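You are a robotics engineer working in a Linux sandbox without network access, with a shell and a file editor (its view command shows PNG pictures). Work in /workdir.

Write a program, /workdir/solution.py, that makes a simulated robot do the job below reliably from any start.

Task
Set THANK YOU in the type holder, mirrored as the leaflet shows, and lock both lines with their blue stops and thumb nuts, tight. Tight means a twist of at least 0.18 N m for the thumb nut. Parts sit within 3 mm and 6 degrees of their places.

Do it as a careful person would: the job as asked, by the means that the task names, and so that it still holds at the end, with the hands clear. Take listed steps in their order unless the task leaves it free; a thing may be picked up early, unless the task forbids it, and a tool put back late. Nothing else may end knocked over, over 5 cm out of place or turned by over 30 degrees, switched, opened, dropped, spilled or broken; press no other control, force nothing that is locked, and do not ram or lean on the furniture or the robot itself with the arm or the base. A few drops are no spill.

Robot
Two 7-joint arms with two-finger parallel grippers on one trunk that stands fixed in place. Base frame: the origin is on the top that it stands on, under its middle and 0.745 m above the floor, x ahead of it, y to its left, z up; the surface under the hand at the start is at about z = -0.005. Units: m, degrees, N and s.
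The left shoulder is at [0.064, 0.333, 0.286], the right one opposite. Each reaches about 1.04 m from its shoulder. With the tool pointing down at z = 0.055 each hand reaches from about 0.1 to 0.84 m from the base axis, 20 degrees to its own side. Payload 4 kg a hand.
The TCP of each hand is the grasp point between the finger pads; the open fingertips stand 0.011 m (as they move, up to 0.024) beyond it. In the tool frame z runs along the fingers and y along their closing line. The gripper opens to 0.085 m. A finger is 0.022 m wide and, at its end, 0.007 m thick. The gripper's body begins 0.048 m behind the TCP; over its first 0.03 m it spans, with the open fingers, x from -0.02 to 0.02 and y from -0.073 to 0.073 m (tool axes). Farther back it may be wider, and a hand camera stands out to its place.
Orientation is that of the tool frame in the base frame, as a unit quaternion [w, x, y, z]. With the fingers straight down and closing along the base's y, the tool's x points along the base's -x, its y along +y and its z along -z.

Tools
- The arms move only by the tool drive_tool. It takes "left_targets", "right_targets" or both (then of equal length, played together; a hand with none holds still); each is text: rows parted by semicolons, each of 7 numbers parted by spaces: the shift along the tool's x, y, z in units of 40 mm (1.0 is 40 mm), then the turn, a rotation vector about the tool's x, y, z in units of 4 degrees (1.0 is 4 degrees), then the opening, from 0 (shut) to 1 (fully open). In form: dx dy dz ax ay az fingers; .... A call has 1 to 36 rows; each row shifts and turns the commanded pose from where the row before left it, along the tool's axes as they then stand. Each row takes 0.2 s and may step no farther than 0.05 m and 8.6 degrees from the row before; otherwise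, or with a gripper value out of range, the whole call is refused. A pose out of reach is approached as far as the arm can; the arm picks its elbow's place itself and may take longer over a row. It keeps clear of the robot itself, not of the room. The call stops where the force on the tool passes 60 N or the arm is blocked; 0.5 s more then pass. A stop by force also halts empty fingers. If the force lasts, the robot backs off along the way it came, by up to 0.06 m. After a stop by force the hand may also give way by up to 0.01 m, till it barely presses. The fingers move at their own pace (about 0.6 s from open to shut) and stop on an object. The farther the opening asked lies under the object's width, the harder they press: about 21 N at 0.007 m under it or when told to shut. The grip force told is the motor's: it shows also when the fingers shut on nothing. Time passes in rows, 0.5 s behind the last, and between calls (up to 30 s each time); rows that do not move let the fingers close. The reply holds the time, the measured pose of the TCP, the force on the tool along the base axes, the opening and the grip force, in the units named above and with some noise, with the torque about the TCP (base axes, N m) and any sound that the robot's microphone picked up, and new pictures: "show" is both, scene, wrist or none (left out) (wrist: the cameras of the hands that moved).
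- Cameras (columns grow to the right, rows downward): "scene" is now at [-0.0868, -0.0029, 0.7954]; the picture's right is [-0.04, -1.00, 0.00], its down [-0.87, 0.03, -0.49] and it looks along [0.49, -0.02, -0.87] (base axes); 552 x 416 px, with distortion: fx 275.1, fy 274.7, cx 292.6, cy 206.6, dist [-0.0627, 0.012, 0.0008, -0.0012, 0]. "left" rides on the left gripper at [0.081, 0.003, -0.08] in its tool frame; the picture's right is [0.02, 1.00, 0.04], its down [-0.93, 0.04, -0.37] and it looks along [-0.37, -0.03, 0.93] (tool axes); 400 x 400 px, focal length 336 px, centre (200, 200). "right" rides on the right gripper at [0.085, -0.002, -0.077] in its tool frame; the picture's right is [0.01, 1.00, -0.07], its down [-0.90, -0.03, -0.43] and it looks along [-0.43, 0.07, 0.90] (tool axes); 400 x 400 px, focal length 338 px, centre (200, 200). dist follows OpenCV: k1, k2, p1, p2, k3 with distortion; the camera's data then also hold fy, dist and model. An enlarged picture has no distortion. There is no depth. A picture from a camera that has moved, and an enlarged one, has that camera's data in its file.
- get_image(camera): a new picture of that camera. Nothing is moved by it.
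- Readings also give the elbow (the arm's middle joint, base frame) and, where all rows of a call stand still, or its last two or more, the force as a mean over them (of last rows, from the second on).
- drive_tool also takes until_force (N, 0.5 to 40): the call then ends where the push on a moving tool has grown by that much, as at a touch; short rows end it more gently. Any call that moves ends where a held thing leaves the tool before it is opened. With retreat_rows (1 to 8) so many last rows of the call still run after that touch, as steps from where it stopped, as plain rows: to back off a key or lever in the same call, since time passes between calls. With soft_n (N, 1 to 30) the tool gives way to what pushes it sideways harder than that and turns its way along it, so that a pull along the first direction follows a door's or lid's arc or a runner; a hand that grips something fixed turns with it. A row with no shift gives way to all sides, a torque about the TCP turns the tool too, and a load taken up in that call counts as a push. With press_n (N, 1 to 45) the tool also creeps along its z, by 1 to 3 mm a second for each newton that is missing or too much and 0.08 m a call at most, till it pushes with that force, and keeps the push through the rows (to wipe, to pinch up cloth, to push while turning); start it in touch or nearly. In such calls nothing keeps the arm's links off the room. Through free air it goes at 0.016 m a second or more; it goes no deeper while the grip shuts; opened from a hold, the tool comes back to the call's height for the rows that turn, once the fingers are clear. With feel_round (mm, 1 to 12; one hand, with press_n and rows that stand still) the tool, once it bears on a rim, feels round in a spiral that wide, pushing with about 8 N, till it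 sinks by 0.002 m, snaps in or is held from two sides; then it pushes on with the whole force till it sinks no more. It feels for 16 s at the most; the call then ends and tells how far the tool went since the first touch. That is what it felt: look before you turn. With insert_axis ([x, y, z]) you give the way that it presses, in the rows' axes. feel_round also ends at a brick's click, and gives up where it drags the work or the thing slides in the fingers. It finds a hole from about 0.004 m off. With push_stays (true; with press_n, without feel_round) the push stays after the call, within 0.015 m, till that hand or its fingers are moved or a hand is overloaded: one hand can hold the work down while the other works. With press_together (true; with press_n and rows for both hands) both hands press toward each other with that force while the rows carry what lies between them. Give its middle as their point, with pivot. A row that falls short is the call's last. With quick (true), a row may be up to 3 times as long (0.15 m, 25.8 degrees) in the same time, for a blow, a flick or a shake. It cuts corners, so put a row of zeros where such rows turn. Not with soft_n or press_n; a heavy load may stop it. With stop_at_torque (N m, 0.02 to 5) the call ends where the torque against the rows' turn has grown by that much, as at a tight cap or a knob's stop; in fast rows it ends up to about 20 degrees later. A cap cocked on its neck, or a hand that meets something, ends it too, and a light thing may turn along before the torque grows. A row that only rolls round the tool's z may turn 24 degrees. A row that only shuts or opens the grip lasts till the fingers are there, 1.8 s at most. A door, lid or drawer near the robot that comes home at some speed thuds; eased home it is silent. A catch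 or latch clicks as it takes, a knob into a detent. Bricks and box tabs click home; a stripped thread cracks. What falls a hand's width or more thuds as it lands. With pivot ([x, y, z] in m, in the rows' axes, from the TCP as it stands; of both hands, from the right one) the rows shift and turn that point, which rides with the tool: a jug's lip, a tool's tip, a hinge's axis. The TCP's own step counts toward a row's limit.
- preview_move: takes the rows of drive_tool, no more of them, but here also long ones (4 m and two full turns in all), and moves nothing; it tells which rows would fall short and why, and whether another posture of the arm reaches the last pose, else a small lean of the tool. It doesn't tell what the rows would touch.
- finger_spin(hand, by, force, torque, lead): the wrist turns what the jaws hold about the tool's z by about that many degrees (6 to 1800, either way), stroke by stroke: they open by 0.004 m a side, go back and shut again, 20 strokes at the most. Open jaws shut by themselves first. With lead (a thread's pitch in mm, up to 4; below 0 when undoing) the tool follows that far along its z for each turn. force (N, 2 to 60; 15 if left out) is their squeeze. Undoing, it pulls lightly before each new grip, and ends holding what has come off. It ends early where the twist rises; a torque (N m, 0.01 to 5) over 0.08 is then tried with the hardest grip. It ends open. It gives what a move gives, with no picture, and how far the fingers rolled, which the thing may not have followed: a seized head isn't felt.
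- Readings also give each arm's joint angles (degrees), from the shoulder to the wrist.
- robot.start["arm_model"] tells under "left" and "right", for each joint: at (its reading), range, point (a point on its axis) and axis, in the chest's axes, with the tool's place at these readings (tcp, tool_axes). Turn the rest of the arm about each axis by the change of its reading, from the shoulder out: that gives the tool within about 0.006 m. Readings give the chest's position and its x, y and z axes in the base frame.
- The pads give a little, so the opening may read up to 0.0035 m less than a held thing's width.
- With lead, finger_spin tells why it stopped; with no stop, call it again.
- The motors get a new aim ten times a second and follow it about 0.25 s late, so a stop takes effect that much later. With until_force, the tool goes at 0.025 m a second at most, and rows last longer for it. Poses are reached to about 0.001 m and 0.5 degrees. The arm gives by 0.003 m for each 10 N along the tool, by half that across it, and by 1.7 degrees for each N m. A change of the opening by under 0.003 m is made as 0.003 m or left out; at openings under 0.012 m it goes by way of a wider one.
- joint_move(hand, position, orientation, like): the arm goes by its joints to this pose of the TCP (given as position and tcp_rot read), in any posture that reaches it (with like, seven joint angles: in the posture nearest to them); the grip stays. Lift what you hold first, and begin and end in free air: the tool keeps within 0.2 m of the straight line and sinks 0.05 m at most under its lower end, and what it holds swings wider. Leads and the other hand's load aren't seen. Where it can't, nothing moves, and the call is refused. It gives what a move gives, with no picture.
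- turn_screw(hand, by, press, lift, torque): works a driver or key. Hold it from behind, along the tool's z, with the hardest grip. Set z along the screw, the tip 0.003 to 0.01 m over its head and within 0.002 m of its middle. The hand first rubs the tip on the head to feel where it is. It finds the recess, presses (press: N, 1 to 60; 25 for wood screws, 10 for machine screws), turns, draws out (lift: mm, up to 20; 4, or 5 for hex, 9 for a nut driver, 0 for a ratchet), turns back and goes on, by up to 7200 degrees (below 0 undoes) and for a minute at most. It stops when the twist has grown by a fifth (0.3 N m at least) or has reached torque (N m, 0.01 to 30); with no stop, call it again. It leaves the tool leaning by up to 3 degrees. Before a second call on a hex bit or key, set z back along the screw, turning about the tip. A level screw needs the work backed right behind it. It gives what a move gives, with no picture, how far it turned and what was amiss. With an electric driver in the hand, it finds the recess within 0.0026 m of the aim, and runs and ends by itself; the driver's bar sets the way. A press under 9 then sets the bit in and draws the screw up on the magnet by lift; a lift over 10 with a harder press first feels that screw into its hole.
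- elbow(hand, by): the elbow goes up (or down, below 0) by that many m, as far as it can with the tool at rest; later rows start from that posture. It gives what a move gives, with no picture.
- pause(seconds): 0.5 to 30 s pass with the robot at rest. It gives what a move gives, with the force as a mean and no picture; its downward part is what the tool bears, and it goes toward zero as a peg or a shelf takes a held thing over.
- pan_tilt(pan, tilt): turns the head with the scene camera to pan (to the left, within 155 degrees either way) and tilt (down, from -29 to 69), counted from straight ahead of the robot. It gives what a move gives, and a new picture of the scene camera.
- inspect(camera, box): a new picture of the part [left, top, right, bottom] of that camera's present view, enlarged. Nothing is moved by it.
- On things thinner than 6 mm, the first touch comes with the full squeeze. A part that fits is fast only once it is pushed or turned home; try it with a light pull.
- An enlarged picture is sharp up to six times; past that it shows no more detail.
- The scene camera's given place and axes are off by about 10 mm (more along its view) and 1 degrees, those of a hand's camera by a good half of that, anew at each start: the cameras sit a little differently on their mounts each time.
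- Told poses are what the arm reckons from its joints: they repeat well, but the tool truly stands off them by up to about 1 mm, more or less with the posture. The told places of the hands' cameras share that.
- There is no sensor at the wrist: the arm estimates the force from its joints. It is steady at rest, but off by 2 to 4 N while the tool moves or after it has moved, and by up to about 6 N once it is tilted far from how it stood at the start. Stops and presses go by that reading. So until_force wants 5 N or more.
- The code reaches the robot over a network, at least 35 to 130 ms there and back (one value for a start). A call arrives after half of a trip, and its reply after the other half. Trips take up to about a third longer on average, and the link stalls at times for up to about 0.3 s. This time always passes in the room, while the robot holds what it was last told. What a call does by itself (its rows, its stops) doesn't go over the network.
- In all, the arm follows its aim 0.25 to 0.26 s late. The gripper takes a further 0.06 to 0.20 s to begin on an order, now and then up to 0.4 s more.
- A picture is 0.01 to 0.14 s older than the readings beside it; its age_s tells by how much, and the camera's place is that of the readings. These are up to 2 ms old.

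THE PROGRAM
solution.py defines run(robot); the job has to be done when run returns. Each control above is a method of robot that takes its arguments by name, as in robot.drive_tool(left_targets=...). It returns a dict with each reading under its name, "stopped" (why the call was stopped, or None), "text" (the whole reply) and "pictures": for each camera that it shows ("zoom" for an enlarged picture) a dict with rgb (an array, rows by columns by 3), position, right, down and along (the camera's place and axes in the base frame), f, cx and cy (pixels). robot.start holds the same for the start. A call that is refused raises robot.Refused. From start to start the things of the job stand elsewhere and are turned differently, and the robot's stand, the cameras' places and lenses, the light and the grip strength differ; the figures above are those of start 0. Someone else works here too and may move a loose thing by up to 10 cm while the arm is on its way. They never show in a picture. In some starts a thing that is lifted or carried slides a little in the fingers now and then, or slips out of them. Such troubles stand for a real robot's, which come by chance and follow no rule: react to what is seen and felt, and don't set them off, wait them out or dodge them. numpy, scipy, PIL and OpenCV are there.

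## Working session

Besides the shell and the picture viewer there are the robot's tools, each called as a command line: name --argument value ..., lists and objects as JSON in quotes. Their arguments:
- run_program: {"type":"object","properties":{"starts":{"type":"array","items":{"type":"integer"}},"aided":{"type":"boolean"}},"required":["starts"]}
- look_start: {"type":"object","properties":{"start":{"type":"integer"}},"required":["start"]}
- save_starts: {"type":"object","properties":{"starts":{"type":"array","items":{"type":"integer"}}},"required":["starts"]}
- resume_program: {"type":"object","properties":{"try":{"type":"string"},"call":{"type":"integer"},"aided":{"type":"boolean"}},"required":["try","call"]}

Start 0 reads:
time_s: 0.0
left_position: [0.4471, 0.3089, 0.2783]
left_tcp_rot: [0.001, 0.0, 1.0, 0.0]
left_wrist_force: [0.0, 0.0, 0.0]
left_ft_torque: [0.0, 0.0, 0.0]
left_opening: 0.0851
left_grip_force: 0.0
left_joint angles: [56.5, 24.6, 76.6, 99.2, -24.7, 76.0, -154.8]
left_elbow: [0.168, 0.1849, 0.666]
right_position: [0.4443, -0.1167, 0.2937]
right_tcp_rot: [0.0, 0.0, 1.0, 0.0]
right_wrist_force: [0.0, 0.0, 0.0]
right_ft_torque: [0.0, 0.0, 0.0]
right_opening: 0.0851
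right_grip_force: 0.1
right_joint angles: [7.2, 21.9, -31.5, 85.3, 11.6, 76.1, 140.4]
right_elbow: [0.2131, -0.3171, 0.6781]
chest position: [0.0001, -0.0, 0.2859]
chest axes: [[1.0, 0.0, 0.0], [0.0, 1.0, 0.0], [0.0, 0.0, 1.0]]
head pan, tilt: [-2.3, 60.7]
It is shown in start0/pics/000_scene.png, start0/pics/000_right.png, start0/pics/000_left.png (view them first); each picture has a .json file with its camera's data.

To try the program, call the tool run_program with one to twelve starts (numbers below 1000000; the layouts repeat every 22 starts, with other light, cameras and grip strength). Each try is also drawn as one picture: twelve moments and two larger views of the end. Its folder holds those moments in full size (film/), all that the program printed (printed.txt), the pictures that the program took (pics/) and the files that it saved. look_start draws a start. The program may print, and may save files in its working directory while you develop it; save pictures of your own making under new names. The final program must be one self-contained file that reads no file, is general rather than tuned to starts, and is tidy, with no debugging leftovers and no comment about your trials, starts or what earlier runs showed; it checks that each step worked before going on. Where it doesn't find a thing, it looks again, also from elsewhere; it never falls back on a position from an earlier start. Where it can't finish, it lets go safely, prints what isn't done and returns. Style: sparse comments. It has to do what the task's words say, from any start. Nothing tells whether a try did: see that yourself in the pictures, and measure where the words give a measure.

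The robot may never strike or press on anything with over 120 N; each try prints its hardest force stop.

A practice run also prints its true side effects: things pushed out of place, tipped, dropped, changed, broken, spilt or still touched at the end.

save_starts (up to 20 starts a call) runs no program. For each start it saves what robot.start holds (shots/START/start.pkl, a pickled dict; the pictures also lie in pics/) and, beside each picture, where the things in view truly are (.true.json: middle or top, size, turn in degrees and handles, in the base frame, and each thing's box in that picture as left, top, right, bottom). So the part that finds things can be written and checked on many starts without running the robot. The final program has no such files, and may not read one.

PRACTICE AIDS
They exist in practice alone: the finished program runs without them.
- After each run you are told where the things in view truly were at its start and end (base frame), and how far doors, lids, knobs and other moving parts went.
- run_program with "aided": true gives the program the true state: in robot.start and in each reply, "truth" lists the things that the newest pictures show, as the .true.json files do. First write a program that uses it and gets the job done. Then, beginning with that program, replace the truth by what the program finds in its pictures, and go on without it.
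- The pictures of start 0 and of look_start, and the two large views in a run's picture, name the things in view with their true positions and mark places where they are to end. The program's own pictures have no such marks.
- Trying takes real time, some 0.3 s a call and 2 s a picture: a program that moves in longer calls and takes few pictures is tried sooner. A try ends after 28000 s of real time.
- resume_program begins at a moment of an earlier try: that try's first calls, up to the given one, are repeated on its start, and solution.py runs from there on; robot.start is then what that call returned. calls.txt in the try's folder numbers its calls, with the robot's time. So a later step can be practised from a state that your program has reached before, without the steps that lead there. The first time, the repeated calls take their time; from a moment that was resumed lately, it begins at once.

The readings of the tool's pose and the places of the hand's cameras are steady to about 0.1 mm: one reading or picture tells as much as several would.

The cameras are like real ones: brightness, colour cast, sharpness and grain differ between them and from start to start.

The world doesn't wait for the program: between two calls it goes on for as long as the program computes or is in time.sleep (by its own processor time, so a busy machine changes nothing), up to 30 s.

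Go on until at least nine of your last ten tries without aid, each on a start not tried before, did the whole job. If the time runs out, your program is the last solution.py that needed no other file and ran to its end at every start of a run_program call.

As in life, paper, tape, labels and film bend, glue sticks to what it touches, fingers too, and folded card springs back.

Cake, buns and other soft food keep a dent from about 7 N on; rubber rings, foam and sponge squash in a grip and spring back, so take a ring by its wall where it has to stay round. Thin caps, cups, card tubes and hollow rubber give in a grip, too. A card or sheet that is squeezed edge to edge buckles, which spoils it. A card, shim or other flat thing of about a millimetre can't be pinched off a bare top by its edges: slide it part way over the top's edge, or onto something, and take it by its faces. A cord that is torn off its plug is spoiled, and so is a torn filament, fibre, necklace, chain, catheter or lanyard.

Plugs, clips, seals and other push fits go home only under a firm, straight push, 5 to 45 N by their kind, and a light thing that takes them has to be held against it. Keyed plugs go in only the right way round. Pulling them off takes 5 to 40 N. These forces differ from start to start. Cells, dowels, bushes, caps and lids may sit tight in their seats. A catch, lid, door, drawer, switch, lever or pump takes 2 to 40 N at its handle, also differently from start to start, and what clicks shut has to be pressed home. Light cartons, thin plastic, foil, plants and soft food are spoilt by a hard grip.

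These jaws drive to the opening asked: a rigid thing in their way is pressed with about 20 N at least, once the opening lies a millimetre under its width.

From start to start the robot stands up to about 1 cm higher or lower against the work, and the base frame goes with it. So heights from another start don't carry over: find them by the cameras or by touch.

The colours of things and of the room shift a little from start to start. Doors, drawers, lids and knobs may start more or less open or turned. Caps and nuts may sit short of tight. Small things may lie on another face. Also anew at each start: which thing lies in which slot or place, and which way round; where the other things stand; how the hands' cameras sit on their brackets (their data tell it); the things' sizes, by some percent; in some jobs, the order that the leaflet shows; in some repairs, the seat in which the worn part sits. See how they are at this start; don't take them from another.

```bash
cd /workdir; ls -laR . | head -50; cat start0/pics/*.json; nproc; python3 -V; python3 -c "import cv2,scipy,numpy;print(cv2.__version__,scipy.__version__,numpy.__version__)"
```

```text
.:
total 16
drwxr-xr-x  4 agent agent 4096 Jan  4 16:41 .
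drwxr-xr-x 22 root  root  4096 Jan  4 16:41 ..
drwxr-xr-x  2 agent agent 4096 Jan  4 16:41 pics
drwxr-xr-x  3 agent agent 4096 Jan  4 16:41 start0

./pics:
total 8
drwxr-xr-x 2 agent agent 4096 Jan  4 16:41 .
drwxr-xr-x 4 agent agent 4096 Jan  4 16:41 ..

./start0:
total 12
drwxr-xr-x 3 agent agent 4096 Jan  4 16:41 .
drwxr-xr-x 4 agent agent 4096 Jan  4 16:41 ..
drwxr-xr-x 2 agent agent 4096 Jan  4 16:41 pics

./start0/pics:
total 860
drwxr-xr-x 2 agent agent   4096 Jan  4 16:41 .
drwxr-xr-x 3 agent agent   4096 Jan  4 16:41 ..
-rw-r--r-- 1 agent agent    199 Jan  1  1970 000_left.json
-rw-r--r-- 1 agent agent 271594 Jan  1  1970 000_left.png
-rw-r--r-- 1 agent agent    200 Jan  1  1970 000_right.json
-rw-r--r-- 1 agent agent 237434 Jan  1  1970 000_right.png
-rw-r--r-- 1 agent agent    279 Jan  1  1970 000_scene.json
-rw-r--r-- 1 agent agent 345089 Jan  1  1970 000_scene.png
{"position": [0.3645, 0.3119, 0.3587], "right": [-0.0234, 0.9989, -0.0396], "down": [0.9273, 0.0365, 0.3726], "along": [0.3737, -0.028, -0.9271], "f": 335.7, "cx": 200.0, "cy": 200.0, "age_s": 0.108}{"position": [0.3586, -0.1186, 0.3697], "right": [-0.0056, 0.9972, 0.0743], "down": [0.9039, -0.0267, 0.4269], "along": [0.4277, 0.0696, -0.9013], "f": 338.0, "cx": 200.0, "cy": 200.0, "age_s": 0.112}{"position": [-0.0868, -0.0029, 0.7954], "right": [-0.0397, -0.9992, 0.0], "down": [-0.8712, 0.0347, -0.4898], "along": [0.4894, -0.0195, -0.8718], "f": 275.1, "cx": 292.6, "cy": 206.6, "fy": 274.7, "dist": [-0.0627, 0.012, 0.0008, -0.0012, 0], "model": "radial", "age_s": 0.106}2
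Python 3.13.15
4.12.0 1.16.1 2.3.5
```

View /workdir/start0/pics/000_scene.png

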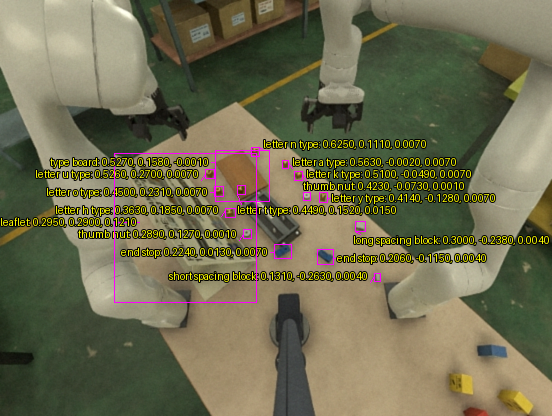

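View /workdir/start0/pics/000_right.png

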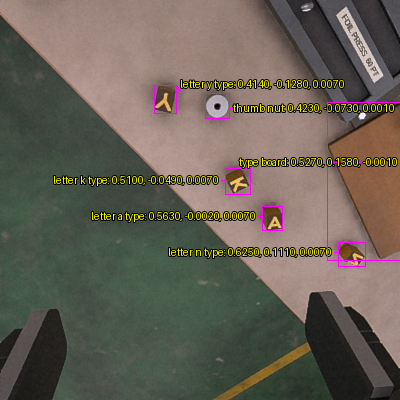

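View /workdir/start0/pics/000_left.png

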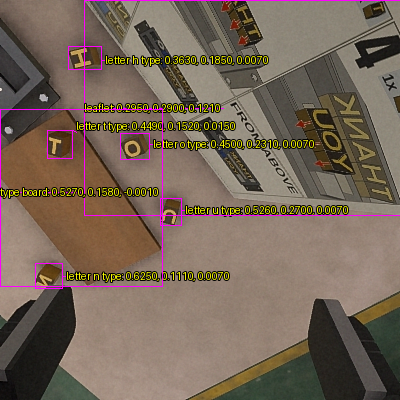

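save_starts --starts '[0,1,2,3,4,5,6,7,8,9,10,11]'

```text
shots/0: start.pkl, pics/000_scene.true.json, pics/000_right.true.json, pics/000_left.true.json
shots/1: start.pkl, pics/000_scene.true.json, pics/000_right.true.json, pics/000_left.true.json
shots/2: start.pkl, pics/000_scene.true.json, pics/000_right.true.json, pics/000_left.true.json
shots/3: start.pkl, pics/000_scene.true.json, pics/000_right.true.json, pics/000_left.true.json
shots/4: start.pkl, pics/000_scene.true.json, pics/000_right.true.json, pics/000_left.true.json
shots/5: start.pkl, pics/000_scene.true.json, pics/000_right.true.json, pics/000_left.true.json
shots/6: start.pkl, pics/000_scene.true.json, pics/000_right.true.json, pics/000_left.true.json
shots/7: start.pkl, pics/000_scene.true.json, pics/000_right.true.json, pics/000_left.true.json
shots/8: start.pkl, pics/000_scene.true.json, pics/000_right.true.json, pics/000_left.true.json
shots/9: start.pkl, pics/000_scene.true.json, pics/000_right.true.json, pics/000_left.true.json
shots/10: start.pkl, pics/000_scene.true.json, pics/000_right.true.json, pics/000_left.true.json
shots/11: start.pkl, pics/000_scene.true.json, pics/000_right.true.json, pics/000_left.true.json
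```

save_starts --starts '[12,13,14,15,16,17,18,19,20,21,22,23,44]'

```text
shots/12: start.pkl, pics/000_scene.true.json, pics/000_right.true.json, pics/000_left.true.json
shots/13: start.pkl, pics/000_scene.true.json, pics/000_right.true.json, pics/000_left.true.json
shots/14: start.pkl, pics/000_scene.true.json, pics/000_right.true.json, pics/000_left.true.json
shots/15: start.pkl, pics/000_scene.true.json, pics/000_right.true.json, pics/000_left.true.json
shots/16: start.pkl, pics/000_scene.true.json, pics/000_right.true.json, pics/000_left.true.json
shots/17: start.pkl, 
shots/18: start.pkl, pics/000_scene.true.json, pics/000_right.true.json, pics/000_left.true.json
shots/19: start.pkl, pics/000_scene.true.json, pics/000_right.true.json, pics/000_left.true.json
shots/20: start.pkl, pics/000_scene.true.json, pics/000_right.true.json, pics/000_left.true.json
shots/21: start.pkl, pics/000_scene.true.json, pics/000_right.true.json, pics/000_left.true.json
shots/22: start.pkl, pics/000_scene.true.json, pics/000_right.true.json, pics/000_left.true.json
shots/23: start.pkl, pics/000_scene.true.json, pics/000_right.true.json, pics/000_left.true.json
shots/44: start.pkl, pics/000_scene.true.json, pics/000_right.true.json, pics/000_left.true.json
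```

```bash
cd /workdir; ls shots/0 shots/0/pics; cat shots/0/pics/000_scene.true.json; python3 -c "
import pickle
d=pickle.load(open('shots/0/start.pkl','rb'))
for k,v in d.items():
    if k!='pictures': print(k,':',v)
    else:
        for c,p in v.items(): print(c,{a:(b if a!='rgb' else b.shape) for a,b in p.items()})
"
```

```text
shots/0:
pics
start.pkl

shots/0/pics:
000_left.json
000_left.png
000_left.true.json
000_right.json
000_right.png
000_right.true.json
000_scene.json
000_scene.png
000_scene.true.json
{"time_s": 0.0, "things": [{"name": "letter t type", "centre": [0.449, 0.152, 0.015], "size": [0.015, 0.021, 0.024], "yaw": 76.0, "tilt": 0, "foot_top_z": [0.003, 0.027], "box": [237, 185, 245, 194]}, {"name": "letter h type", "centre": [0.363, 0.185, 0.007], "size": [0.017, 0.021, 0.024], "yaw": -166.0, "tilt": 0, "foot_top_z": [-0.005, 0.018], "box": [225, 208, 235, 217]}, {"name": "letter a type", "centre": [0.563, -0.002, 0.007], "size": [0.019, 0.021, 0.024], "yaw": 93.0, "tilt": 0, "foot_top_z": [-0.005, 0.018], "box": [282, 160, 288, 168]}, {"name": "letter n type", "centre": [0.625, 0.111, 0.007], "size": [0.017, 0.021, 0.024], "yaw": 153.0, "tilt": 0, "foot_top_z": [-0.005, 0.018], "box": [251, 147, 259, 156]}, {"name": "letter k type", "centre": [0.51, -0.049, 0.007], "size": [0.016, 0.021, 0.024], "yaw": -154.0, "tilt": 0, "foot_top_z": [-0.005, 0.018], "box": [294, 171, 302, 180]}, {"name": "letter y type", "centre": [0.414, -0.128, 0.007], "size": [0.018, 0.021, 0.024], "yaw": -105.0, "tilt": 0, "foot_top_z": [-0.005, 0.018], "box": [319, 192, 327, 202]}, {"name": "letter o type", "centre": [0.45, 0.231, 0.007], "size": [0.018, 0.021, 0.024], "yaw": -159.0, "tilt": 0, "foot_top_z": [-0.005, 0.018], "box": [214, 186, 223, 196]}, {"name": "letter u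 type", "centre": [0.526, 0.27, 0.007], "size": [0.017, 0.021, 0.024], "yaw": -104.0, "tilt": 0, "foot_top_z": [-0.005, 0.018], "box": [205, 169, 214, 178]}, {"name": "short spacing block", "centre": [0.131, -0.263, 0.004], "size": [0.01, 0.021, 0.019], "yaw": -91.0, "tilt": 0, "foot_top_z": [-0.005, 0.014], "box": [374, 273, 380, 281]}, {"name": "end stop", "centre": [0.206, -0.115, 0.004], "size": [0.047, 0.021, 0.019], "yaw": -133.0, "tilt": 0, "foot_top_z": [-0.005, 0.014], "box": [317, 249, 333, 264]}, {"name": "long spacing block", "centre": [0.3, -0.238, 0.004], "size": [0.026, 0.021, 0.019], "yaw": -107.0, "tilt": 0, "foot_top_z": [-0.005, 0.014], "box": [355, 221, 365, 231]}, {"name": "end stop", "centre": [0.224, 0.013, 0.007], "size": [0.047, 0.021, 0.019], "yaw": 120.0, "tilt": 14, "foot_top_z": [-0.005, 0.019], "box": [274, 244, 291, 258]}, {"name": "thumb nut", "centre": [0.289, 0.127, 0.001], "size": [0.025, 0.024, 0.012], "yaw": -111.0, "tilt": 0, "foot_top_z": [-0.005, 0.007], "box": [243, 229, 251, 238]}, {"name": "thumb nut", "centre": [0.423, -0.073, 0.001], "size": [0.025, 0.024, 0.012], "yaw": 105.0, "tilt": 0, "foot_top_z": [-0.005, 0.007], "box": [303, 192, 310, 200]}, {"name": "leaflet", "centre": [0.295, 0.29, 0.121], "size": [0.399, 0.183, 0.252], "yaw": 39.0, "tilt": 0, "foot_top_z": [-0.005, 0.247], "box": [114, 153, 256, 302]}, {"name": "type board", "centre": [0.527, 0.158, -0.001], "size": [0.196, 0.115, 0.008], "yaw": 31.0, "tilt": 0, "foot_top_z": [-0.005, 0.003], "box": [215, 150, 269, 201]}]}stopped : None
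text : time_s: 0.0
left_position: [0.4471, 0.3089, 0.2783]
left_tcp_rot: [0.001, 0.0, 1.0, 0.0]
left_wrist_force: [0.0, 0.0, 0.0]
left_ft_torque: [0.0, 0.0, 0.0]
left_opening: 0.0851
left_grip_force: 0.0
left_joint angles: [56.5, 24.6, 76.6, 99.2, -24.7, 76.0, -154.8]
left_elbow: [0.168, 0.1849, 0.666]
right_position: [0.4443, -0.1167, 0.2937]
right_tcp_rot: [0.0, 0.0, 1.0, 0.0]
right_wrist_force: [0.0, 0.0, 0.0]
right_ft_torque: [0.0, 0.0, 0.0]
right_opening: 0.0851
right_grip_force: 0.1
right_joint angles: [7.2, 21.9, -31.5, 85.3, 11.6, 76.1, 140.4]
right_elbow: [0.2131, -0.3171, 0.6781]
chest position: [0.0001, -0.0, 0.2859]
chest axes: [[1.0, 0.0, 0.0], [0.0, 1.0, 0.0], [0.0, 0.0, 1.0]]
head pan, tilt: [-2.3, 60.7]
time_s : 0.0
left_position : [0.4471, 0.3089, 0.2783]
left_tcp_rot : [0.001, 0.0, 1.0, 0.0]
left_wrist_force : [0.0, 0.0, 0.0]
left_ft_torque : [0.0, 0.0, 0.0]
left_opening : 0.0851
left_grip_force : 0.0
left_joint angles : [56.5, 24.6, 76.6, 99.2, -24.7, 76.0, -154.8]
left_elbow : [0.168, 0.1849, 0.666]
right_position : [0.4443, -0.1167, 0.2937]
right_tcp_rot : [0.0, 0.0, 1.0, 0.0]
right_wrist_force : [0.0, 0.0, 0.0]
right_ft_torque : [0.0, 0.0, 0.0]
right_opening : 0.0851
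right_grip_force : 0.1
right_joint angles : [7.2, 21.9, -31.5, 85.3, 11.6, 76.1, 140.4]
right_elbow : [0.2131, -0.3171, 0.6781]
chest position : [0.0001, -0.0, 0.2859]
chest axes : [[1.0, 0.0, 0.0], [0.0, 1.0, 0.0], [0.0, 0.0, 1.0]]
head pan, tilt : [-2.3, 60.7]
scene {'position': array([-0.0868, -0.0029,  0.7954]), 'right': array([-0.0397, -0.9992,  0.    ]), 'down': array([-0.8712,  0.0347, -0.4898]), 'along': array([ 0.4894, -0.0195, -0.8718]), 'f': 275.1, 'cx': 292.6, 'cy': 206.6, 'fy': 274.7, 'dist': array([-0.0627,  0.012 ,  0.0008, -0.0012,  0.    ]), 'model': 'radial', 'age_s': 0.106, 'rgb': (416, 552, 3)}
right {'position': array([ 0.3586, -0.1186,  0.3697]), 'right': array([-0.0056,  0.9972,  0.0743]), 'down': array([ 0.9039, -0.0267,  0.4269]), 'along': array([ 0.4277,  0.0696, -0.9013]), 'f': 338.0, 'cx': 200.0, 'cy': 200.0, 'age_s': 0.112, 'rgb': (400, 400, 3)}
left {'position': array([0.3645, 0.3119, 0.3587]), 'right': array([-0.0234,  0.9989, -0.0396]), 'down': array([0.9273, 0.0365, 0.3726]), 'along': array([ 0.3737, -0.028 , -0.9271]), 'f': 335.7, 'cx': 200.0, 'cy': 200.0, 'age_s': 0.108, 'rgb': (400, 400, 3)}
arm_model : {'left': {'at': [56.51, 24.55, 76.63, 99.18, -24.66, 76.03, -154.82], 'range': [[-175.0, 175.0], [-126.0, 126.0], [-175.0, 175.0], [2.0, 145.0], [-175.0, 175.0], [-117.0, 117.0], [-175.0, 175.0]], 'point': [[0.06, 0.33, -0.1283], [0.0645, 0.333, 0.0], [0.118, 0.2636, 0.1914], [0.1682, 0.1852, 0.3802], [0.3533, 0.2655, 0.3276], [0.4464, 0.309, 0.3022], [0.4468, 0.3089, 0.1347]], 'axis': [[0.0, 0.0, -1.0], [0.8339, 0.5518, 0.0], [0.2293, -0.3465, 0.9096], [-0.2955, 0.8656, 0.4043], [0.879, 0.4121, -0.2399], [-0.4247, 0.9053, -0.0009], [0.0017, -0.0002, -1.0]], 'slides': [False, False, False, False, False, False, False], 'tcp': [0.447, 0.3088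, -0.0073], 'tool_axes': [[-1.0, 0.0008, -0.0017], [0.0008, 1.0, -0.0002], [0.0017, -0.0002, -1.0]]}, 'right': {'at': [7.24, 21.89, -31.48, 85.27, 11.55, 76.07, 140.36], 'range': [[-175.0, 175.0], [-126.0, 126.0], [-175.0, 175.0], [2.0, 145.0], [-175.0, 175.0], [-117.0, 117.0], [-175.0, 175.0]], 'point': [[0.06, -0.33, -0.1283], [0.0607, -0.3353, 0.0], [0.1393, -0.3318, 0.1953], [0.2133, -0.3169, 0.3917], [0.3653, -0.1827, 0.3429], [0.4444, -0.117, 0.3174], [0.4443, -0.1168, 0.15]], 'axis': [[0.0, 0.0, 1.0], [-0.126, 0.992, 0.0], [-0.3698, -0.047, -0.9279], [-0.5882, 0.7849, 0.1947], [-0.7473, -0.6196, 0.2403], [-0.6382, 0.7699, 0.0002], [-0.0002, -0.0004, 1.0]], 'slides': [False, False, False, False, False, False, False], 'tcp': [0.4443, -0.1167, 0.0079], 'tool_axes': [[-1.0, -0.0003, -0.0002], [-0.0003, 1.0, 0.0004], [0.0002, 0.0004, -1.0]]}}
```

```bash
cd /workdir; mkdir -p dev; ls -la shots/17 shots/17/pics; cat > dev/mont.py <<'E'
import pickle,sys,numpy as np,cv2
def sheet(ids,out):
    ims=[]
    for i in ids:
        d=pickle.load(open(f'shots/{i}/start.pkl','rb'))
        if 'scene' not in d['pictures']: im=np.zeros((416,552,3),np.uint8)
        else: im=d['pictures']['scene']['rgb'][:,:,::-1].copy()
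        cv2.putText(im,str(i),(5,25),0,0.9,(0,255,255),2)
        ims.append(im)
    while len(ims)%3: ims.append(ims[0]*0)
    cv2.imwrite(out,np.vstack([np.hstack(ims[i:i+3]) for i in range(0,len(ims),3)]))
sheet(range(0,9),'dev/m0.png');sheet(range(9,18),'dev/m1.png');sheet([18,19,20,21,22,23,44],'dev/m2.png')
E
python3 dev/mont.py; python3 -c "
import pickle
for i in list(range(24))+[44]:
    d=pickle.load(open(f'shots/{i}/start.pkl','rb'))
    print(i,d.get('left_position'),d.get('right_position'),d.get('left_tcp_rot'),d.get('right_tcp_rot'),d.get('head pan, tilt'),list(d['pictures']))
"
```

```text
shots/17:
total 1628
drwxr-xr-x  3 agent agent    4096 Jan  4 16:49 .
drwxr-xr-x 27 agent agent    4096 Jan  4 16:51 ..
drwxr-xr-x  2 agent agent    4096 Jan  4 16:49 pics
-rw-r--r--  1 agent agent 1653724 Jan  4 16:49 start.pkl

shots/17/pics:
total 704
drwxr-xr-x 2 agent agent   4096 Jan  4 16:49 .
drwxr-xr-x 3 agent agent   4096 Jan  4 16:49 ..
-rw-r--r-- 1 agent agent    200 Jan  1  1970 000_left.json
-rw-r--r-- 1 agent agent 179855 Jan  1  1970 000_left.png
-rw-r--r-- 1 agent agent    196 Jan  1  1970 000_right.json
-rw-r--r-- 1 agent agent 219644 Jan  1  1970 000_right.png
-rw-r--r-- 1 agent agent    278 Jan  1  1970 000_scene.json
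-rw-r--r-- 1 agent agent 297781 Jan  1  1970 000_scene.png
0 [0.4471, 0.3089, 0.2783] [0.4443, -0.1167, 0.2937] [0.001, 0.0, 1.0, 0.0] [0.0, 0.0, 1.0, 0.0] [-2.3, 60.7] ['scene', 'right', 'left']
1 [0.3737, -0.044, 0.2555] [0.2081, -0.7819, 0.2881] [-0.001, 0.0, 1.0, 0.0] [0.0, 0.0, 1.0, 0.0] [-33.0, 55.7] ['scene', 'right', 'left']
2 [0.3748, -0.034, 0.3449] [0.4174, -0.5258, 0.3486] [0.0, 0.0, 1.0, 0.0] [0.002, 0.0, 1.0, 0.0] [-48.5, 62.6] ['scene', 'right', 'left']
3 [0.374, -0.0399, 0.3437] [0.3638, -0.519, 0.3386] [0.0, 0.001, 1.0, 0.001] [-0.001, 0.0, 1.0, 0.0] [-26.0, 53.6] ['scene', 'right', 'left']
4 [0.5432, -0.0144, 0.3348] [0.5095, -0.5298, 0.2599] [0.0, 0.0, 1.0, -0.001] [0.0, 0.0, 1.0, 0.0] [-43.2, 56.8] ['scene', 'right', 'left']
5 [0.3746, -0.0331, 0.3521] [0.4805, -0.5794, 0.2685] [0.0, -0.001, 1.0, 0.0] [0.0, 0.0, 1.0, 0.0] [-52.2, 62.0] ['scene', 'right', 'left']
6 [0.4367, 0.5907, 0.2904] [0.375, 0.0327, 0.3426] [0.0, 0.001, 1.0, 0.0] [0.001, 0.0, 1.0, 0.0] [31.1, 57.3] ['scene', 'right', 'left']
7 [0.3728, -0.0506, 0.2551] [0.4665, -0.5903, 0.2432] [0.0, 0.0, 1.0, 0.0] [0.0, 0.0, 1.0, 0.0] [-45.8, 65.9] ['scene', 'right', 'left']
8 [0.4518, 0.4308, 0.3244] [0.499, -0.3353, 0.2442] [0.0, 0.0, 1.0, 0.0] [0.0, 0.0, 1.0, 0.0] [2.4, 60.7] ['scene', 'right', 'left']
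9 [0.5358, -0.0912, 0.2688] [0.4322, -0.5123, 0.2572] [0.0, 0.001, 1.0, 0.0] [0.0, 0.0, 1.0, 0.0] [-45.2, 47.3] ['scene', 'right', 'left']
10 [0.4155, 0.4703, 0.3394] [0.3733, 0.0443, 0.3458] [0.001, 0.0, 1.0, 0.0] [0.0, 0.001, 1.0, 0.0] [33.7, 59.6] ['scene', 'right', 'left']
11 [0.3757, -0.0215, 0.2452] [0.0616, -0.6754, 0.3136] [0.0, 0.0, 1.0, 0.0] [0.0, -0.001, 1.0, 0.001] [-42.4, 64.4] ['scene', 'right', 'left']
12 [0.453, -0.0741, 0.3521] [0.1644, -0.6537, 0.3183] [0.001, 0.0, 1.0, 0.0] [0.0, 0.0, 1.0, 0.0] [-38.5, 47.0] ['scene', 'right', 'left']
13 [0.3761, -0.0112, 0.2688] [0.411, -0.5657, 0.3084] [0.0, 0.0, 1.0, 0.0] [0.0, 0.001, 1.0, 0.0] [-46.5, 54.7] ['scene', 'right', 'left']
14 [0.4456, 0.3124, 0.2989] [0.4994, -0.3357, 0.2442] [0.001, 0.0, 1.0, 0.0] [0.0, 0.0, 1.0, 0.0] [-6.2, 49.8] ['scene', 'right', 'left']
15 [0.5406, -0.0486, 0.28] [0.2086, -0.7816, 0.2974] [0.0, 0.0, 1.0, -0.001] [0.0, 0.0, 1.0, -0.001] [-63.8, 58.6] ['scene', 'right', 'left']
16 [0.538, -0.0762, 0.3086] [0.4102, -0.5441, 0.2858] [0.0, 0.0, 1.0, 0.0] [0.0, 0.0, 1.0, 0.0] [-61.1, 65.4] ['scene', 'right', 'left']
17 [0.3717, -0.0587, 0.2718] [0.4044, -0.4927, 0.3321] [0.0, 0.0, 1.0, 0.0] [0.0, 0.0, 1.0, 0.0] [-46.2, 58.5] ['scene', 'right', 'left']
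18 [0.373, -0.05, 0.2539] [0.4037, -0.547, 0.2952] [0.0, 0.0, 1.0, 0.0] [0.0, 0.0, 1.0, 0.0] [-34.0, 62.0] ['scene', 'right', 'left']
19 [0.3719, -0.056, 0.2546] [0.3729, -0.5487, 0.3478] [0.0, 0.0, 1.0, 0.0] [0.001, -0.001, 1.0, 0.0] [-26.3, 56.8] ['scene', 'right', 'left']
20 [0.406, 0.4906, 0.3053] [0.3728, 0.0548, 0.296] [0.001, 0.0, 1.0, 0.0] [0.001, 0.0, 1.0, 0.0] [21.3, 53.1] ['scene', 'right', 'left']
21 [0.4305, 0.6175, 0.2948] [0.3752, 0.029, 0.3201] [0.0, 0.002, 1.0, 0.0] [-0.001, 0.001, 1.0, 0.001] [14.5, 52.5] ['scene', 'right', 'left']
22 [0.4574, 0.2922, 0.2741] [0.4538, -0.0734, 0.351] [-0.001, 0.0, 1.0, 0.001] [0.0, 0.0, 1.0, 0.001] [3.3, 63.3] ['scene', 'right', 'left']
23 [0.5434, -0.0056, 0.3186] [0.2073, -0.7813, 0.294] [0.0, 0.0, 1.0, 0.0] [0.0, -0.001, 1.0, 0.0] [-41.8, 56.5] ['scene', 'right', 'left']
44 [0.4521, 0.3014, 0.2623] [0.4479, -0.1032, 0.289] [-0.001, 0.0, 1.0, 0.001] [0.001, 0.0, 1.0, 0.001] [-4.5, 60.8] ['scene', 'right', 'left']
```

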